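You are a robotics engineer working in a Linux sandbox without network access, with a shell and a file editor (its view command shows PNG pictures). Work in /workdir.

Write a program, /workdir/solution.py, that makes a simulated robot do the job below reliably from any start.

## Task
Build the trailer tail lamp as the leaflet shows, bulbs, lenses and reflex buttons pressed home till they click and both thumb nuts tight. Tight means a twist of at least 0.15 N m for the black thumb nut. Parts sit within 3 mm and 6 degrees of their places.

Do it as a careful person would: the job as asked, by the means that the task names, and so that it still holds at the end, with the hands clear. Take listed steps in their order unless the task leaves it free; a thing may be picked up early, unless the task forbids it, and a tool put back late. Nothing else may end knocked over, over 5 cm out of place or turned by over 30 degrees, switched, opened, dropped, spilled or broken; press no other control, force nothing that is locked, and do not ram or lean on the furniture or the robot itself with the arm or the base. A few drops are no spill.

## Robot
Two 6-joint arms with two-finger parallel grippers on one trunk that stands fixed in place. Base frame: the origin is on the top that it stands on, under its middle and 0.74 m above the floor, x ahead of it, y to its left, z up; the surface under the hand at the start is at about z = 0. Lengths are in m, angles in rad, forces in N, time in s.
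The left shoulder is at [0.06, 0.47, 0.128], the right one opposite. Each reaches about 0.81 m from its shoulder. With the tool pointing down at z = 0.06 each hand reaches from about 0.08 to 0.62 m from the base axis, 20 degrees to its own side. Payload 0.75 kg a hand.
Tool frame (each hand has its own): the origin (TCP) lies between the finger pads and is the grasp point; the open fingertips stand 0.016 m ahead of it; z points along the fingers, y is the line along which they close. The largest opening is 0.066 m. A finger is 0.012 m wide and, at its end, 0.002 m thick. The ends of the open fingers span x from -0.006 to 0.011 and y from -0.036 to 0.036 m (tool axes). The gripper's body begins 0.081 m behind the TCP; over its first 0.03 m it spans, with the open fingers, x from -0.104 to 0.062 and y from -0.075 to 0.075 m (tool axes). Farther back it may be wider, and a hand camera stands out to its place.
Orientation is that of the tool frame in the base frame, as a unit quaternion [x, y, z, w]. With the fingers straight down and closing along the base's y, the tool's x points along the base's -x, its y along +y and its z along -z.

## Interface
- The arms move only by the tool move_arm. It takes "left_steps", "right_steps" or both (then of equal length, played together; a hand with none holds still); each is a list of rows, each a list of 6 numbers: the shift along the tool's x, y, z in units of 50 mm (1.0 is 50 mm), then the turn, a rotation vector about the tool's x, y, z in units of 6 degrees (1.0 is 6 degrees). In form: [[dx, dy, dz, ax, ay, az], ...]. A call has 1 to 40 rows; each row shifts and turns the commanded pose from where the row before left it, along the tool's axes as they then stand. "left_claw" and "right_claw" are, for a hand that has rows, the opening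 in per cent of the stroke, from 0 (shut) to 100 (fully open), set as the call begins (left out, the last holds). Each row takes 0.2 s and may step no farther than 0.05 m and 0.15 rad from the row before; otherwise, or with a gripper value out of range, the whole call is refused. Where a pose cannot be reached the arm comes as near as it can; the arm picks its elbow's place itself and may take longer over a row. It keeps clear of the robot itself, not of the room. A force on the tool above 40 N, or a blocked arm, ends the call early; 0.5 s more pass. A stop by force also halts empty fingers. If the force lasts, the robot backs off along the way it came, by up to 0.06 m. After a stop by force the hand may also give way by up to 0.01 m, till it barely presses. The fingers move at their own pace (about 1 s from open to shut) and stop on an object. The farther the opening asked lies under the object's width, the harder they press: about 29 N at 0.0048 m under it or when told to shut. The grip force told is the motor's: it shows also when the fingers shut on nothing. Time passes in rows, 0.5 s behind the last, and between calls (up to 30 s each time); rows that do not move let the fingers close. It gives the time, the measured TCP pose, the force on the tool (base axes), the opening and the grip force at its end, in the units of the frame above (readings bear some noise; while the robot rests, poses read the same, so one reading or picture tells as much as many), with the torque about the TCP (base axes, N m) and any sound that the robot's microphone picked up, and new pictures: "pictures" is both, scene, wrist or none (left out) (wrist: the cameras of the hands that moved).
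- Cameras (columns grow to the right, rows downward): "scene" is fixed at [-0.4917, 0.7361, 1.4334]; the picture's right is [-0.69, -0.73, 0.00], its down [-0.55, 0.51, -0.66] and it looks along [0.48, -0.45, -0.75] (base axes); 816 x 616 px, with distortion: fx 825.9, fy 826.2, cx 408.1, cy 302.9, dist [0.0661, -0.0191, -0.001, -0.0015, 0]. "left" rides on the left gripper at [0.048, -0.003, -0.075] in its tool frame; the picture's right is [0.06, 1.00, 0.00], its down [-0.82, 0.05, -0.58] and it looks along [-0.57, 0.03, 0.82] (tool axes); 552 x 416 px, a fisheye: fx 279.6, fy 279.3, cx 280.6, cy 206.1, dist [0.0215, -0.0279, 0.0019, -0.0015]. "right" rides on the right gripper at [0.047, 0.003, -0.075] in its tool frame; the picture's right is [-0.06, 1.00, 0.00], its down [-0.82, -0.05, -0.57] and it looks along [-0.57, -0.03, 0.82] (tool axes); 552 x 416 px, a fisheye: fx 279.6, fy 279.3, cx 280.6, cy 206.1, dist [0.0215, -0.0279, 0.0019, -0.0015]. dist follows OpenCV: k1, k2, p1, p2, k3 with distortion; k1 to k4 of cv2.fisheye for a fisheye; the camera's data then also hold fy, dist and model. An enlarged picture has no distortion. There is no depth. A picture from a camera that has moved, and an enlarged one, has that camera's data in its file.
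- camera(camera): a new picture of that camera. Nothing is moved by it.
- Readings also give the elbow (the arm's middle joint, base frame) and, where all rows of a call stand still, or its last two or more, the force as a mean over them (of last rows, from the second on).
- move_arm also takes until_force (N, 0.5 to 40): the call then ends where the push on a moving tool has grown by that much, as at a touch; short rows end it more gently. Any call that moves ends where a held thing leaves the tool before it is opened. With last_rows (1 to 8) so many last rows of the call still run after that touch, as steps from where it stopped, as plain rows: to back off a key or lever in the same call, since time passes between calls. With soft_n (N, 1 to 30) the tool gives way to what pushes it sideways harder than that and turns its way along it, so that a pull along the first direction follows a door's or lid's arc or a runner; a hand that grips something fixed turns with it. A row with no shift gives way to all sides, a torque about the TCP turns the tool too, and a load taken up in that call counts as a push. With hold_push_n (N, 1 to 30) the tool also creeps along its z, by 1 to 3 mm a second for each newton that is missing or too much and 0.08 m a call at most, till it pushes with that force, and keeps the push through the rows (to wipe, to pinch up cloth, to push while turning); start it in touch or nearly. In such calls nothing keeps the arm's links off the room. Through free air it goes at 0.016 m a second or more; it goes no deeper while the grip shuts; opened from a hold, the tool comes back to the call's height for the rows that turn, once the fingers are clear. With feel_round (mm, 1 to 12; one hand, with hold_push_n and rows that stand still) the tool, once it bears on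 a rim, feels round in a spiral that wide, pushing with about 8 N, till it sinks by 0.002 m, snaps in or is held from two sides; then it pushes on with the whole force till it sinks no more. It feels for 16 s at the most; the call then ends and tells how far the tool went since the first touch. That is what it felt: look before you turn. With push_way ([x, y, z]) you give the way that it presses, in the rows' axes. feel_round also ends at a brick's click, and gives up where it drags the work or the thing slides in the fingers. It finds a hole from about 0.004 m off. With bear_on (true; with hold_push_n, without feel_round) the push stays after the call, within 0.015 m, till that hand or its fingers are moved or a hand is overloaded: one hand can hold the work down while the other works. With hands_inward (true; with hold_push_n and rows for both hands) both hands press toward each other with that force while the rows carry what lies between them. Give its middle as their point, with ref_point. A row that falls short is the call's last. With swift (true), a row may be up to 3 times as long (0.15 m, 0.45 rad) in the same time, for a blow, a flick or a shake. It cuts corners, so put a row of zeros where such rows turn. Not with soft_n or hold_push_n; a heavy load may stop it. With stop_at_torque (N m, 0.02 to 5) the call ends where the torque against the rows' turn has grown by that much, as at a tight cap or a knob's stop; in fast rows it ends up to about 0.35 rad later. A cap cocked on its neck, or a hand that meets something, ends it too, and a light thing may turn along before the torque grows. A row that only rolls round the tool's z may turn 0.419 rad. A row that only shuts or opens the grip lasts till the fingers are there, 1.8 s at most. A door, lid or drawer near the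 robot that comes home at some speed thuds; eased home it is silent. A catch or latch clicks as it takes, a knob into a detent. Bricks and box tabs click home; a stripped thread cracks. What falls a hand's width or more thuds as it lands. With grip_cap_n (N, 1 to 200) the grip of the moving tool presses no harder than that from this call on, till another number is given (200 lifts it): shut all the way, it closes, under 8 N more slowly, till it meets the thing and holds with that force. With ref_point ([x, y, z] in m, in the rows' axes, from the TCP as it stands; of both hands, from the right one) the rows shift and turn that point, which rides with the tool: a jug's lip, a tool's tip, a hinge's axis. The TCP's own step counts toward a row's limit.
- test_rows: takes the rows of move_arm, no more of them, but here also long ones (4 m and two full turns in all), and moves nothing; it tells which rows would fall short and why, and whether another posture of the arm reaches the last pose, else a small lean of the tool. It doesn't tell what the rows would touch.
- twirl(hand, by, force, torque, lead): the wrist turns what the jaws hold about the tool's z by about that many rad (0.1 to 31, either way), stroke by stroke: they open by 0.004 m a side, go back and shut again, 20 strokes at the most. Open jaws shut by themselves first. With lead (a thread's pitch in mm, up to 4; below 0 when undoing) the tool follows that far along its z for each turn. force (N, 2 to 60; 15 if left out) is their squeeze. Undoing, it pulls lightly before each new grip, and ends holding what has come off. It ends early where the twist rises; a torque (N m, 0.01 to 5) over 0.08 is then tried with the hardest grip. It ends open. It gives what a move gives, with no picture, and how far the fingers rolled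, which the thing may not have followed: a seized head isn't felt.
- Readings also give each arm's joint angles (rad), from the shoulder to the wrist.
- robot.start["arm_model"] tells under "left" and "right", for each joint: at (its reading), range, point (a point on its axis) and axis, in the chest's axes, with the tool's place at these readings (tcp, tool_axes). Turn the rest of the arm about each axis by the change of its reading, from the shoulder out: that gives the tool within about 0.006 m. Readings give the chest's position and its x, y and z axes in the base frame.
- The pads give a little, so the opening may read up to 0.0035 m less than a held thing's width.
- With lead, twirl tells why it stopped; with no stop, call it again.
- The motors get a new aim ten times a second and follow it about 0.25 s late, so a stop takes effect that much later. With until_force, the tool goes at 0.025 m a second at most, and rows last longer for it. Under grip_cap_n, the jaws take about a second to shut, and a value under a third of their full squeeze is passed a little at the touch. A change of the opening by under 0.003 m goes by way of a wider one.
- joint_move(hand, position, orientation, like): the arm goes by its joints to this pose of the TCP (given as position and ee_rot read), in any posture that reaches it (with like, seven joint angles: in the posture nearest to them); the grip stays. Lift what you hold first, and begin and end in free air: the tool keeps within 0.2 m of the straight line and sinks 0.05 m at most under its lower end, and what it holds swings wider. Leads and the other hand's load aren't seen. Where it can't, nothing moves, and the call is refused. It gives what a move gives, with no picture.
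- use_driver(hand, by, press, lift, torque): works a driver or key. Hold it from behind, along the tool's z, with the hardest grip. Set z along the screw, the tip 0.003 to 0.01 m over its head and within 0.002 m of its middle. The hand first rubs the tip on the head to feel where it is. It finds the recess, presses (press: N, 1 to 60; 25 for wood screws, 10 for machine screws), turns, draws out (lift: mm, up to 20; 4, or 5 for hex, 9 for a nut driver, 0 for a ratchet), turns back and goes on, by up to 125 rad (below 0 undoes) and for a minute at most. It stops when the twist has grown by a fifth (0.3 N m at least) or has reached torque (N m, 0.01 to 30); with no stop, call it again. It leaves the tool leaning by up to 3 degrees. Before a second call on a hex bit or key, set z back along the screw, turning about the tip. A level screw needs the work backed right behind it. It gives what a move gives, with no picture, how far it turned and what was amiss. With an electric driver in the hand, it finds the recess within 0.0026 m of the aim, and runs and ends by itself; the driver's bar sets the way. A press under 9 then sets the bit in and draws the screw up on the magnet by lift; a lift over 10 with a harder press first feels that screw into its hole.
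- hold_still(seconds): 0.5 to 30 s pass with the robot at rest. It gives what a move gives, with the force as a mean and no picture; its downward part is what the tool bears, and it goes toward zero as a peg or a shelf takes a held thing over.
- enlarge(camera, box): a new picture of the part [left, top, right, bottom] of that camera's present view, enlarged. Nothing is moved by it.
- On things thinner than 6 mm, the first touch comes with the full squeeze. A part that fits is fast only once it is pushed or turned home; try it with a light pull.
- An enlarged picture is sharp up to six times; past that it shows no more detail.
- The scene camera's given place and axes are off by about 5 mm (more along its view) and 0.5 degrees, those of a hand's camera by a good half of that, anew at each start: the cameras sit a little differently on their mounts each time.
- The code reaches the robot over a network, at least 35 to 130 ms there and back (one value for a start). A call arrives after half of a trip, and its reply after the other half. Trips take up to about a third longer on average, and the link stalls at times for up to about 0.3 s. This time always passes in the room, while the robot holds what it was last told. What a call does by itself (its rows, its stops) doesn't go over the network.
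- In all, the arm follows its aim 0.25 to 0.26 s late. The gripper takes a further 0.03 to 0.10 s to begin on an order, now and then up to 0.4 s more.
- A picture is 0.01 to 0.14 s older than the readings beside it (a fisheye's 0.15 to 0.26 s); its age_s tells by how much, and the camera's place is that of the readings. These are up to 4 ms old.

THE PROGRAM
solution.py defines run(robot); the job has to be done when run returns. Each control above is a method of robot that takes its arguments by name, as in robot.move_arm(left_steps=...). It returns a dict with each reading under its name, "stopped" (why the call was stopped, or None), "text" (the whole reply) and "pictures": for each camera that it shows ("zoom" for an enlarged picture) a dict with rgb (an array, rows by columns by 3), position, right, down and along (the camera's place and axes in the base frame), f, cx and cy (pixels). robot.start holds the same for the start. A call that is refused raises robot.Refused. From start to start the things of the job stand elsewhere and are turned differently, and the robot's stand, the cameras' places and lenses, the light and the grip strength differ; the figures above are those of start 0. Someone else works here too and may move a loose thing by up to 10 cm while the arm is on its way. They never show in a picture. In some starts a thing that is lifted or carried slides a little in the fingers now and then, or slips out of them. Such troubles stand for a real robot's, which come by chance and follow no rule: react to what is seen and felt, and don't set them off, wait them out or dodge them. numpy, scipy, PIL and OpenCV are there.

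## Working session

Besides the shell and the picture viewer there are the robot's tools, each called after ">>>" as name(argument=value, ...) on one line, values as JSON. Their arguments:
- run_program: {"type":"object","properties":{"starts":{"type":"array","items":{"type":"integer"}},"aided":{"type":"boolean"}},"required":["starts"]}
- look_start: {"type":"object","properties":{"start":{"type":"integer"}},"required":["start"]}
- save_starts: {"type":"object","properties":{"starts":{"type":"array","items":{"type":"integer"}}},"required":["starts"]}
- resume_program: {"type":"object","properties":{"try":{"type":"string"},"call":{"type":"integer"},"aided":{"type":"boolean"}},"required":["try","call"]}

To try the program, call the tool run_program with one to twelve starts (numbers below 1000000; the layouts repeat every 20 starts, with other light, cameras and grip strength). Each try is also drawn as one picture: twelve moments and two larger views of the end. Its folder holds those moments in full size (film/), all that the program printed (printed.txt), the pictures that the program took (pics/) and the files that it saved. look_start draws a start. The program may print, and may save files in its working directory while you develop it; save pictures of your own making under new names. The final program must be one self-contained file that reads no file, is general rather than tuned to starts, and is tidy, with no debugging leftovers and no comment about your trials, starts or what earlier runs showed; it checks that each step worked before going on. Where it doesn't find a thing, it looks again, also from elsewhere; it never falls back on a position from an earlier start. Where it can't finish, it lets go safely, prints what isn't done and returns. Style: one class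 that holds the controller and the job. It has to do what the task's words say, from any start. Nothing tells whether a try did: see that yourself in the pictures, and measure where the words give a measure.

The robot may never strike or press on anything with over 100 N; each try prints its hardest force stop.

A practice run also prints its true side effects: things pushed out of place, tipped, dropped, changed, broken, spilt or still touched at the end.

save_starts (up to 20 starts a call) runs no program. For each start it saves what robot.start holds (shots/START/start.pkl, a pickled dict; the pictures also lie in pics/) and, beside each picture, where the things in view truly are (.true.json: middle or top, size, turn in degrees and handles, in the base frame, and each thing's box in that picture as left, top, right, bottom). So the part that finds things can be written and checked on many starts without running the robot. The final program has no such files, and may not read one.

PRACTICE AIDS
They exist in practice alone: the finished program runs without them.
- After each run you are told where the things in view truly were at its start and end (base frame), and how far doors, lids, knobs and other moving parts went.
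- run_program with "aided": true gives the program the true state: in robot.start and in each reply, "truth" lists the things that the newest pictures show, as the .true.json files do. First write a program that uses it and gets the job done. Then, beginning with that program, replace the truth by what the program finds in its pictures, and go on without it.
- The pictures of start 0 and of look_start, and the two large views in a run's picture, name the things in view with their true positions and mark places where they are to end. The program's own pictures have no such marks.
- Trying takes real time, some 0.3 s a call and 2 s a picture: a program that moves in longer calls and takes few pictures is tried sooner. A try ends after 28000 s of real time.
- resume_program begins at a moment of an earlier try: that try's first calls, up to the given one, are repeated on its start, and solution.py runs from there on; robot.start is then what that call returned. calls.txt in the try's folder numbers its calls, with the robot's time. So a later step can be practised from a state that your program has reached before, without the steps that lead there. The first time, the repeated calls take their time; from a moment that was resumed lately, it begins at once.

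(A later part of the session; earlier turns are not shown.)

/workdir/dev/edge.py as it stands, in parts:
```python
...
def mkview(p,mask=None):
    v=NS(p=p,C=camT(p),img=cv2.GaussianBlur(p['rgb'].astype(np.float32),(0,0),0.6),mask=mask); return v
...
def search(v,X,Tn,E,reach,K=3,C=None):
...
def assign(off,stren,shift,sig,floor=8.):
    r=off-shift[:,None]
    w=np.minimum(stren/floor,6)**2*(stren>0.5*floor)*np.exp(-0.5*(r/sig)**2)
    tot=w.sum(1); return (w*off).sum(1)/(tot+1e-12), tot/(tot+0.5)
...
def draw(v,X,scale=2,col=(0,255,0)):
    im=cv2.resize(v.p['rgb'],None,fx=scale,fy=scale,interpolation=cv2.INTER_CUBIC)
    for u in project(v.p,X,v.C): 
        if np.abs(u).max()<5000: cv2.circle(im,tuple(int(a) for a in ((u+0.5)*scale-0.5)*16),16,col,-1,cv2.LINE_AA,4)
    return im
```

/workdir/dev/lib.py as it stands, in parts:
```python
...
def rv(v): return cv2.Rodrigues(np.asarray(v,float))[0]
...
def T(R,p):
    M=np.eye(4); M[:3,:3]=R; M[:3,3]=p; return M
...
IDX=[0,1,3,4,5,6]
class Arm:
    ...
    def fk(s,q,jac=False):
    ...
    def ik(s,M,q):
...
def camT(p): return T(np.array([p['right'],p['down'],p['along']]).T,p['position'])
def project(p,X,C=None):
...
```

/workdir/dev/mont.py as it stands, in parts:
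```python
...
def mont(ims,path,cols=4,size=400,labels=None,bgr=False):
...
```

```bash
cd /workdir; cat > dev/a7.py <<'EOF'
import sys,glob; sys.path.insert(0,'/workdir/dev')
from edge import *; from mont import *
np.set_printoptions(linewidth=260,suppress=True,precision=1)
D=pickle.load(open('runs/006_start15/log.pkl','rb')); L=D['log']; st=D['start']
# params: mount dx,dy,dz per hand; tip near x; tip thickness; far edge at z=-.05 (x,y); outer near edge at z=-.02 (x,y)
def model(x,h,o):
    X=[];Tn=[];E=[]
    for s in (1,-1):
        A=np.array([-0.006,0,0.016]); Bp=np.array([x[6],0,0.016]); F=np.array([x[8],x[9],-0.05]); O0=np.array([x[6],x[7],0.016]); O1=np.array([x[10],x[11],-0.02])
        for p,q,n,sg in ((F,A,30,1),(A,Bp,12,1),(O0,O1,30,1),(Bp,O0,3,1)):
            P=p+((np.arange(n)+1)/(n+1))[:,None]*(q-p); P[:,1]=s*(P[:,1]+o/2); t=(q-p)*[1,s,1]/np.linalg.norm(q-p)
            X.append(P-(x[:3] if h=='left' else x[3:6])); Tn.append(np.tile(t,(n,1))); E.append(np.tile(np.ones(3)/3**.5*-s,(n,1)))
    return np.vstack(X),np.vstack(Tn),np.vstack(E)
V=[]
for e in L:
    if e['tag']!='claw' or e['r'][e['h']+'_opening']<0.01: continue
    h=e['h']; p=e['zoom'] if 'zoom' in e else e['r']['pictures'][h]
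    v=mkview(p,np.ones(p['rgb'].shape[:2],np.uint8)); v.h=h; v.o=round(e['r'][h+'_opening']/0.0165)*0.0165
    v.C=np.linalg.inv(Arm(st,h).M)@camT(st['pictures'][h]); V.append(v)
print(V[0].C*1000,V[-1].C*1000)
x=np.array([0,0,0,0,0,0,0.006,0.001,-0.008,0.001,0.012,0.018])
for reach in [20,20,14,10,7,5,4,3,2,2]:
    A=[];b=[];ws=[]
    for v in V:
        rr=reach*(1 if 'model' in v.p else 2.3)
        X,Tn,E=model(x,v.h,v.o); u,n,off,s_,ok=search(v,X,Tn,0*E,rr); y,w=assign(off,s_,0*u[:,0],rr*0.6); w=np.sqrt(w*ok)
        J=np.stack([((project(v.p,model(x+e*1e-6,v.h,v.o)[0],v.C)-u)*n).sum(1)/1e-6 for e in np.eye(12)],1)
        A.append(J*w[:,None]); b.append(y*w); ws.append(w)
    A=np.vstack(A+[np.eye(12)*100]); b=np.r_[np.concatenate(b),np.zeros(12)]; d=np.linalg.lstsq(A,b,rcond=None)[0]; x+=d
    print(x*1000,np.std(A@d-b).round(2),np.mean(np.concatenate(ws)).round(2))
mont([draw(v,model(x,v.h,v.o)[0]) for v in (V[0],V[1],V[6],V[7])],'pics/a.jpg',4,450)
import json
for i in range(20):
    s=pickle.load(open(f'shots/{i}/start.pkl','rb')); d=json.load(open(f'shots/{i}/pics/000_scene.true.json'))['things']+json.load(open(f'shots/{i}/pics/000_left.true.json'))['things']+json.load(open(f'shots/{i}/pics/000_right.true.json'))['things']
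    H=np.array([t['centre'] for t in d if 'housing' in t['name']][0])
    print(i,(s['left_position']-H)*1000,(s['right_position']-H)*1000,[((t['centre']-H).round(3),t['size'],t['yaw'],t['tilt']) for t in d if 'leaf' in t['name']][:1])
EOF
python3 dev/a7.py
```

```text
[[ -60.2 -815.7 -575.3   47.6]
 [ 998.2  -49.6  -34.1    3.1]
 [  -0.7 -576.3  817.3  -75.3]
 [   0.     0.     0.  1000. ]] [[  59.1 -815.7 -575.3   47. ]
 [ 998.2   48.    34.6   -3. ]
 [  -0.6 -576.4  817.3  -75.2]
 [   0.     0.     0.  1000. ]]
[  1.4  -1.7  -5.4  -4.8  -0.1   4.2   3.2   6.6 -21.2   5.2  12.1  19.9] 6.08 0.87
[  2.2  -2.5  -7.7  -5.8  -0.1   3.4   4.7   3.6 -28.1   7.4  12.3  18.5] 3.81 0.84
[  1.7  -2.6  -6.6  -6.2  -0.2   3.7   5.    2.1 -30.5   8.1  12.8  17.2] 2.76 0.85
[  1.1  -2.6  -5.7  -6.8  -0.2   4.    4.6   1.7 -30.6   7.7  12.5  16.5] 1.8 0.85
[  0.6  -2.6  -5.1  -7.3  -0.2   4.1   4.3   1.7 -29.6   6.9  12.1  16.2] 1.1 0.85
[  0.5  -2.6  -4.8  -7.4  -0.2   4.2   4.2   1.6 -28.8   6.5  11.9  16.7] 0.89 0.85
[  0.6  -2.6  -4.7  -7.4  -0.2   4.2   4.2   1.6 -28.3   6.3  11.7  17.2] 0.75 0.85
[  0.5  -2.6  -4.6  -7.4  -0.2   4.2   4.2   1.6 -28.4   6.3  11.6  17.3] 0.71 0.85
[  0.5  -2.6  -4.6  -7.4  -0.2   4.2   4.2   1.6 -28.4   6.3  11.5  17.5] 0.69 0.84
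[  0.5  -2.6  -4.6  -7.4  -0.2   4.2   4.2   1.6 -28.4   6.3  11.5  17.5] 0.69 0.84
0 [-53.9 161.1 192.9] [ -50.  -144.1  196.1] []
1 [-54.7 165.9 225.6] [-84.  -73.5 195.3] []
2 [-80.9 144.6 252.9] [ -29.  -114.5  237.1] []
3 [ 16.2 240.2 226. ] [ -10.3 -115.9  218.1] []
4 [-74.1 125.6 245.6] [  15.8 -168.   195.5] []
5 [  7.8 160.2 258.2] [  31.  -141.4  235.1] []
6 [ 62.8 193.  195.2] [ 44.4 -97.9 193.5] []
7 [-62.5 192.8 218.3] [-85.8 -78.8 194.2] []
8 [-30.2 187.8 231.1] [ -9.1 -62.3 194.1] []
9 [-22.9 341.  295.8] [-60.  -12.8 192.4] []
10 [-56.9 174.3 194.4] [-80.  -66.7 195.1] []
11 [-75.3 226.9 194.6] [-84.2 -75.7 222.7] []
12 [-54.6 164.6 193.5] [ -53.7 -149.5  223.1] []
13 [ 11.1 155.4 232.7] [  37.6 -119.2  194.4] []
14 [-57.6 126.2 193.4] [-72.2 -99.  194.6] []
15 [-25.5 177.7 231.8] [ -26.7 -109.9  232.7] []
16 [  6.5 162.7 219.5] [  22.9 -160.9  235.8] []
17 [ 46.9 107.4 193.8] [ -19.2 -181.4  267.9] []
18 [-55.4 170.  225.5] [-82.  -70.7 195.3] []
19 [ 51.4 344.2 195.3] [-10.8 -66.8 193.8] []
```

View /workdir/pics/a.jpg

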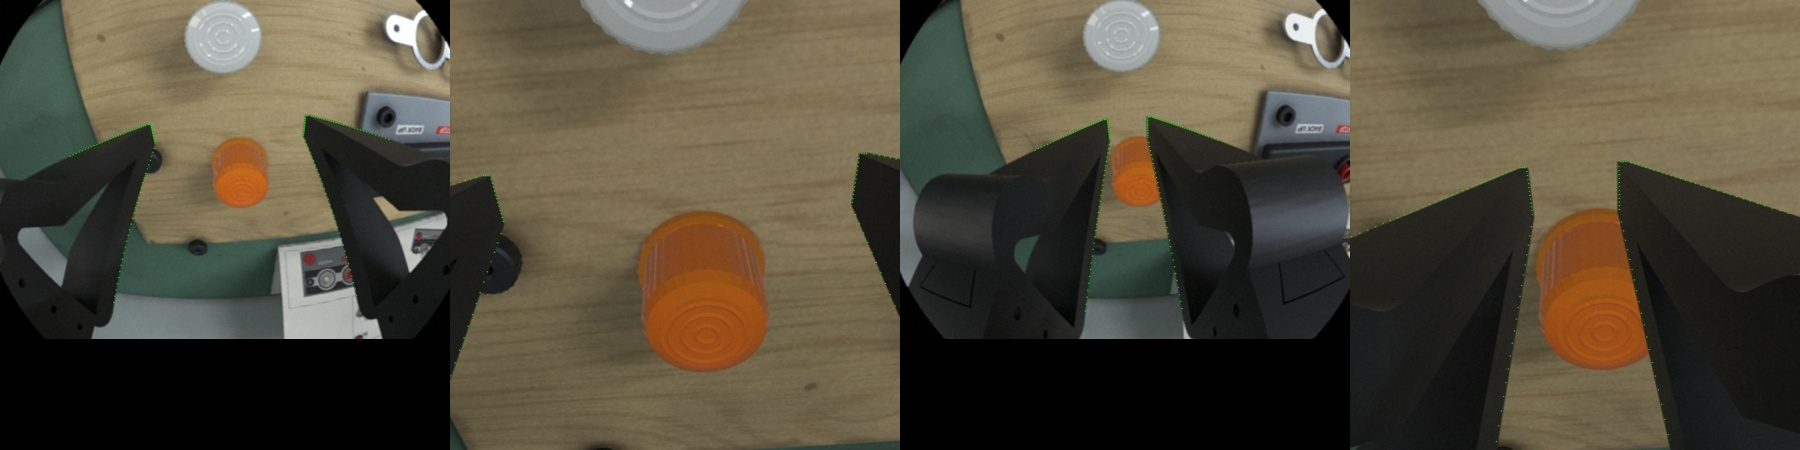

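```bash
cd /workdir; cat > dev/a8.py <<'EOF'
import sys,glob; sys.path.insert(0,'/workdir/dev')
from edge import *; from mont import *
np.set_printoptions(linewidth=260,suppress=True,precision=1)
src=open('dev/a7.py').read(); exec(src[src.index('def model'):src.index('V=[]')])
R=[]
for i in range(20):
    st=pickle.load(open(f'shots/{i}/start.pkl','rb')); row=[]
    for h in ('left','right'):
        p=st['pictures'][h]; v=mkview(p,np.ones(p['rgb'].shape[:2],np.uint8)); v.C=np.linalg.inv(Arm(st,h).M)@camT(p)
        x=np.array([0,0,0,0,0,0,4.2,1.6,-28.4,6.3,11.5,17.5])/1000
        for reach in [30,30,25,20,14,10,7,5,4,3,2,2]:
            X,Tn,E=model(x,'left',0.066); u,n,off,s_,ok=search(v,X,Tn,E,reach); y,w=assign(off,s_,0*u[:,0],reach*0.6); w=np.sqrt(w*ok)
            J=np.stack([((project(v.p,model(x+e*1e-6,'left',0.066)[0],v.C)-u)*n).sum(1)/1e-6 for e in np.eye(12)[:3]],1)
            x[:3]+=np.linalg.lstsq(np.vstack([J*w[:,None],np.eye(3)*100]),np.r_[y*w,0,0,0],rcond=None)[0]
        row+=list(x[:3]*1000)+[w.mean()*10]
    R.append(row); print(i,np.array(row),st['left_opening'],st['right_opening'],st['pictures']['left']['f'],(v.C[:3,3]*1000))
R=np.array(R); print(np.median(R,0),R.mean(0),R.std(0))
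EOF
python3 dev/a8.py
cat > dev/rev.py <<'EOF'
from edge import *
def frame(a):
    a=a/np.linalg.norm(a); x=np.cross([0,1,0] if abs(a[1])<0.9 else [1,0,0],a); x/=np.linalg.norm(x); return np.c_[x,np.cross(a,x),a]
def outline(prof,P,eye,marks=(),n=40):
    "prof: closed polygon (r,z), counter-clockwise"
    e=(eye-P[:3,3])@P[:3,:3]; rho=np.hypot(e[0],e[1])+1e-9; f0=np.arctan2(e[1],e[0])
    d=np.roll(prof,-1,0)-prof; nr=np.c_[d[:,1],-d[:,0]]/np.linalg.norm(d,axis=1)[:,None]
    X=[];Tn=[];K=[]
    f=(np.arange(n)+0.5)*2*np.pi/n; o=np.c_[np.cos(f+f0),np.sin(f+f0),0*f]
    for k,(r,z) in enumerate(prof):
        if r<1e-4: continue
        fa=[(nr[j,0]*(rho*np.cos(f)-r)+nr[j,1]*(e[2]-z))>0 for j in (k-1,k)]
        s=(fa[0]^fa[1])|((fa[0]&fa[1])&(k in marks))
        X.append((o*r+[0,0,z])[s]); Tn.append(np.c_[-o[:,1],o[:,0],0*f][s]); K+=[k]*s.sum()
        if abs(nr[k,0])>1e-3 and np.linalg.norm(d[k])>0.0025 and d[k,1]>0:
            c=(r*nr[k,0]-nr[k,1]*(e[2]-z))/(nr[k,0]*rho)
            if abs(c)<0.98:
                m=8; t=(np.arange(m)+1)/(m+1)
                for g in (f0+np.arccos(c),f0-np.arccos(c)):
                    rr=r+t*d[k,0]; X.append(np.c_[rr*np.cos(g),rr*np.sin(g),z+t*d[k,1]])
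                    Tn.append(np.tile(np.array([d[k,0]*np.cos(g),d[k,0]*np.sin(g),d[k,1]])/np.linalg.norm(d[k]),(m,1))); K+=[k]*m
    return np.vstack(X),np.vstack(Tn),np.array(K),e
def visible(prof,X,e):
    D=e-X; D/=np.linalg.norm(D,axis=1)[:,None]
    Y=X[:,None]+np.linspace(0.001,0.05,50)[None,:,None]*D[:,None]
    m=np.zeros((600,300),np.uint8); cv2.fillPoly(m,[np.round(prof*1e4).astype(np.int32)+[0,50]],1); m=cv2.erode(m,np.ones((5,5)))
    return ~m[np.clip((Y[...,2]*1e4+50).astype(int),0,599),np.clip((np.hypot(Y[...,0],Y[...,1])*1e4).astype(int),0,299)].any(1)
EOF
cat > dev/a9.py <<'EOF'
import sys,glob; sys.path.insert(0,'/workdir/dev')
from rev import *; from mont import *
np.set_printoptions(linewidth=260,suppress=True,precision=2)
D=pickle.load(open('runs/004_start2/log.pkl','rb')); L=D['log']; st=D['start']
CAL={'right':([-6.88,-0.17,-3.67,38.47,-10.8,55.14],[-0.95,-1.39,-4.11,-0.34,-3.67,0.79],[0,1.09,15,-21.45,3.17,-0.33],[-2.14,-1.67,0.97,3.2,3.52,-4.69]),
'left':([2.16,-0.69,3.21,9,-34.91,-20.97],[3.32,1.79,-5.71,3.83,-1.92,0.29],[0,2.76,13.28,-7.24,-5.88,0.02],[-4.08,-1.21,0.75,0.34,0.2,7.3])}
def view(i):
    e=L[i]; h=e['h']; arm=Arm(st,h); mount=np.linalg.inv(arm.M)@camT(st['pictures'][h]); off,m,sag,b=[np.array(a)/1000 for a in CAL[h]]
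    p=e['zoom']; v=mkview(p,np.ones(p['rgb'].shape[:2],np.uint8)); q=arm.ik(camT(p)@np.linalg.inv(mount),np.array(e['r'][h+'_joint angles'])[IDX])[0]
    A,J=arm.fk(q,True); g=J[2]-0.12*np.cross(J[3:].T,A[:3,2])[:,2]
    v.C=T(rv(b[3:]),b[:3])@arm.fk(q+off+sag*g)@T(rv(m[3:]),m[:3])@mount; return v
SH={'bulb':(lambda x:[(0,0),(x[0]-x[6],0),(x[0],x[6]),(x[0],x[1]),(x[2],x[1]),(x[2],x[7]),(x[2],x[8]),(x[2],x[9]),(x[2],x[10]),(x[2],x[3]),(x[4],x[5]),(0,x[5])],[7.3,14,9.5,34,7.5,37,1,20,22.5,26.5,29],(4,5,6,7,8)),
'bowl':(lambda x:[(x[3],0),(x[0],0),(x[0],x[1]),(x[2],x[1]),(x[3],x[4])],[18,20,17,10.5,1.5],(2,3)),
'btn':(lambda x:[(0,0),(x[0],0),(x[0],x[1]),(x[2],x[1]),(x[2],x[3]),(x[4],x[3]),(x[4]*0.7,x[3]+(x[5]-x[3])*0.6),(0,x[5])],[5.5,8,17,17,16,19],(5,)),
'nut':(lambda x:[(x[4],0),(x[0],0),(x[0],x[1]),(x[2],x[1]),(x[2],x[3]),(x[4],x[3])],[7,6,12.5,16,3.6],(5,)),
'lens':(lambda x:[(0,0),(x[0],0),(x[0],x[1]),(x[2],x[1]),(x[6],x[3]),(x[4],x[5]),(0,x[5])],[27,4,24,37,21,43,24],())}
OBS={'bulb':[([2,6],[0.498,0.359,0.008],[1,0,0.05]),([10],[0.552,0.226,0],None)],'bowl':[([22,26],[0.222,0.148,0.009],None),([30,34],[0.381,0.356,0.009],None)],
'btn':[([38,42],[0.416,0.176,0.009],None)],'nut':[([54,58],[0.242,-0.216,0.009],None),([62],[0.417,-0.207,0.009],None)],'lens':[([46],[0.358,-0.274,0.009],None),([50],[0.36,-0.273,0.009],None)]}
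ims=[]
for k,(fn,x0,marks) in SH.items():
    nx=len(x0); obs=OBS[k]; x=np.r_[np.array(x0)/1000,np.zeros(5*len(obs))]; xi=x.copy()
    sig=np.r_[[0.002]*nx,np.concatenate([[0.004,0.004,0.0003,0.003,0.003] if o[2] is None else [0.004,0.004,0.002,0.5,0.5] for o in obs])]
    Vs=[[view(i) for i in o[0]] for o in obs]
    def pts(x,j,v,vis=None):
        y=x[nx+5*j:nx+5*j+5]; F=frame(np.array(obs[j][2] or [0,0,1.])); P=T(F@rv([y[3],y[4],0]),obs[j][1]+y[:3]); prof=np.array(fn(x))
        X,Tn,K,e=outline(prof,P,v.C[:3,3],marks)
        if vis is None: vis=visible(prof,X,e)
        if len(vis)!=len(X): return None
        return X[vis]@P[:3,:3].T+P[:3,3],Tn[vis]@P[:3,:3].T,vis
    for it,reach in enumerate([30,25,20,15,10,10,7,7,5,5,4,4]):
        A=[];b=[]
        for j,vs in enumerate(Vs):
            for v in vs:
                X,Tn,vis=pts(x,j,v); u,n,off,s_,ok=search(v,X,Tn,0*X,reach); y,w=assign(off,s_,0*u[:,0],reach*0.5,5); w=np.sqrt(w*ok)/(reach*0.4)
                J=[]
                for e in np.eye(len(x)):
                    r=pts(x+e*1e-8,j,v,vis); J.append(((project(v.p,r[0],v.C)-u)*n).sum(1)/1e-8 if r else 0*y)
                A.append(np.array(J).T*w[:,None]); b.append(y*w)
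        s=sig.copy(); 
        if it<3: s[:nx]=1e-4
        x+=np.linalg.lstsq(np.vstack(A+[np.diag(1/s)]),np.r_[np.concatenate(b),(xi-x)/s],rcond=None)[0]
    print(k,x[:nx]*1000,x[nx:]*1000)
    for j,vs in enumerate(Vs):
        for v in vs: ims.append(draw(v,pts(x,j,v)[0],1)[90:480,90:480])
mont(ims,'pics/a.jpg',5,340)
EOF
python3 dev/a9.py
```

```text
0 [-4.5 -0.7 -3.2  7.3 -4.6 -0.2 -0.9  8. ] 0.066 0.066 279.6 [ 47.8   2.7 -75. ]
1 [-4.2  2.   2.2  8.  -5.5  2.4  2.5  7.5] 0.0659 0.0659 279.6 [ 47.8   2.8 -74.8]
2 [ -2.9   0.7 -23.6   5.3  -5.4  -2.2  -4.3   9.5] 0.0659 0.0659 279.6 [ 47.9   3.2 -74.6]
3 [ 2.6  0.1 -2.6  9.7 -2.9  1.4 -1.2  9.9] 0.066 0.066 279.6 [ 47.7   2.7 -74.7]
4 [-1.1 -0.1 -4.7  8.4 -5.6 -0.4 -4.9  9.9] 0.066 0.066 279.6 [ 47.7   2.6 -74.7]
5 [-9.7 -1.3  8.   9.6 -6.4 -0.  -2.5  9.6] 0.066 0.066 279.6 [ 47.3   2.7 -74.6]
6 [-3.8 -2.1 -0.9  9.2 -1.9  0.  -3.8  9.3] 0.0659 0.0659 279.6 [ 47.1   3.  -74.9]
7 [ -3.   -0.8 -12.9   6.7  -3.5   3.1  -1.7   8.7] 0.066 0.066 279.6 [ 48.    3.3 -74.5]
8 [-0.1  3.4  1.   9.9 -5.5 -3.1  1.5  9.8] 0.0661 0.0661 279.6 [ 47.1   3.2 -74.8]
9 [-6.6  0.9  2.5  9.7 -7.  -1.7 -0.3  7.7] 0.066 0.066 279.6 [ 47.7   3.5 -74.9]
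10 [  0.9  -6.  -43.4   6.3  -0.1   0.5  -2.3   8.6] 0.0661 0.0661 279.6 [ 47.5   3.2 -75. ]
11 [-1.4  1.1 -1.   7.5 -2.4 -4.7 -1.5  8.9] 0.0659 0.0659 279.6 [ 47.8   2.9 -74.7]
12 [-1.4 -1.1 -1.5  8.  -6.7  2.1 -0.5  8.3] 0.066 0.066 279.6 [ 47.8   3.4 -74.9]
13 [-5.4 -2.5  1.   9.8 -8.  -2.1  2.   9.9] 0.066 0.066 279.6 [ 47.8   2.9 -74.7]
14 [ -8.1   1.1 -16.7   5.9  -4.6  -1.6   2.8   7.9] 0.0659 0.0659 279.6 [ 47.6   2.2 -74.7]
15 [ 0.6 -2.5 -4.9  9.9 -7.4 -0.2  4.   9.9] 0.0661 0.0661 279.6 [ 47.6   3.1 -75.3]
16 [-5.6  2.6  3.   9.8 -4.9  1.1 -2.1  9.8] 0.066 0.066 279.6 [ 47.4   3.1 -74.8]
17 [ -4.1   0.4   0.2   9.8 -11.1  -0.9   1.5   9.9] 0.066 0.066 279.6 [ 48.4   3.  -74.3]
18 [-0.7 -1.9 -4.3  9.1 -1.2 -0.1 -5.3  8.6] 0.0659 0.0659 279.6 [ 48.    3.2 -75. ]
19 [-4.  -2.2 -0.2  9.2 -9.1  0.7  1.5  9.3] 0.0661 0.0661 279.6 [ 47.8   3.2 -74.7]
[-3.4 -0.4 -1.2  9.1 -5.5 -0.1 -1.1  9.3] [-3.1 -0.4 -5.1  8.5 -5.2 -0.3 -0.8  9. ] [ 3.   2.1 11.3  1.5  2.7  1.9  2.6  0.8]
bulb [ 7.54 14.14  9.57 34.09  7.47 37.28  1.61 20.21 22.71 27.21 29.72] [-0.23  0.54  1.97  5.11 44.22  1.71  0.95  0.42 -0.17  0.41]
bowl [18.03 19.56 18.02 11.01  7.02] [ 0.68  0.22  1.3   3.23 -0.75  0.36  1.04  1.12  5.51  0.85]
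btn [ 8.94  7.45 16.8  17.97 15.57 19.  ] [0.37 0.83 0.11 1.35 4.78]
nut [ 6.81  5.81 12.63 15.05  3.19] [-0.36 -0.08  0.79  1.63 -2.11 -0.08  0.49  0.12  1.49 -1.75]
lens [26.65  4.23 21.83 38.27 19.4  45.2  23.41] [-0.02  0.07 -0.05  2.94 -2.49 -1.99 -0.93  0.08 -0.16  0.76]
```

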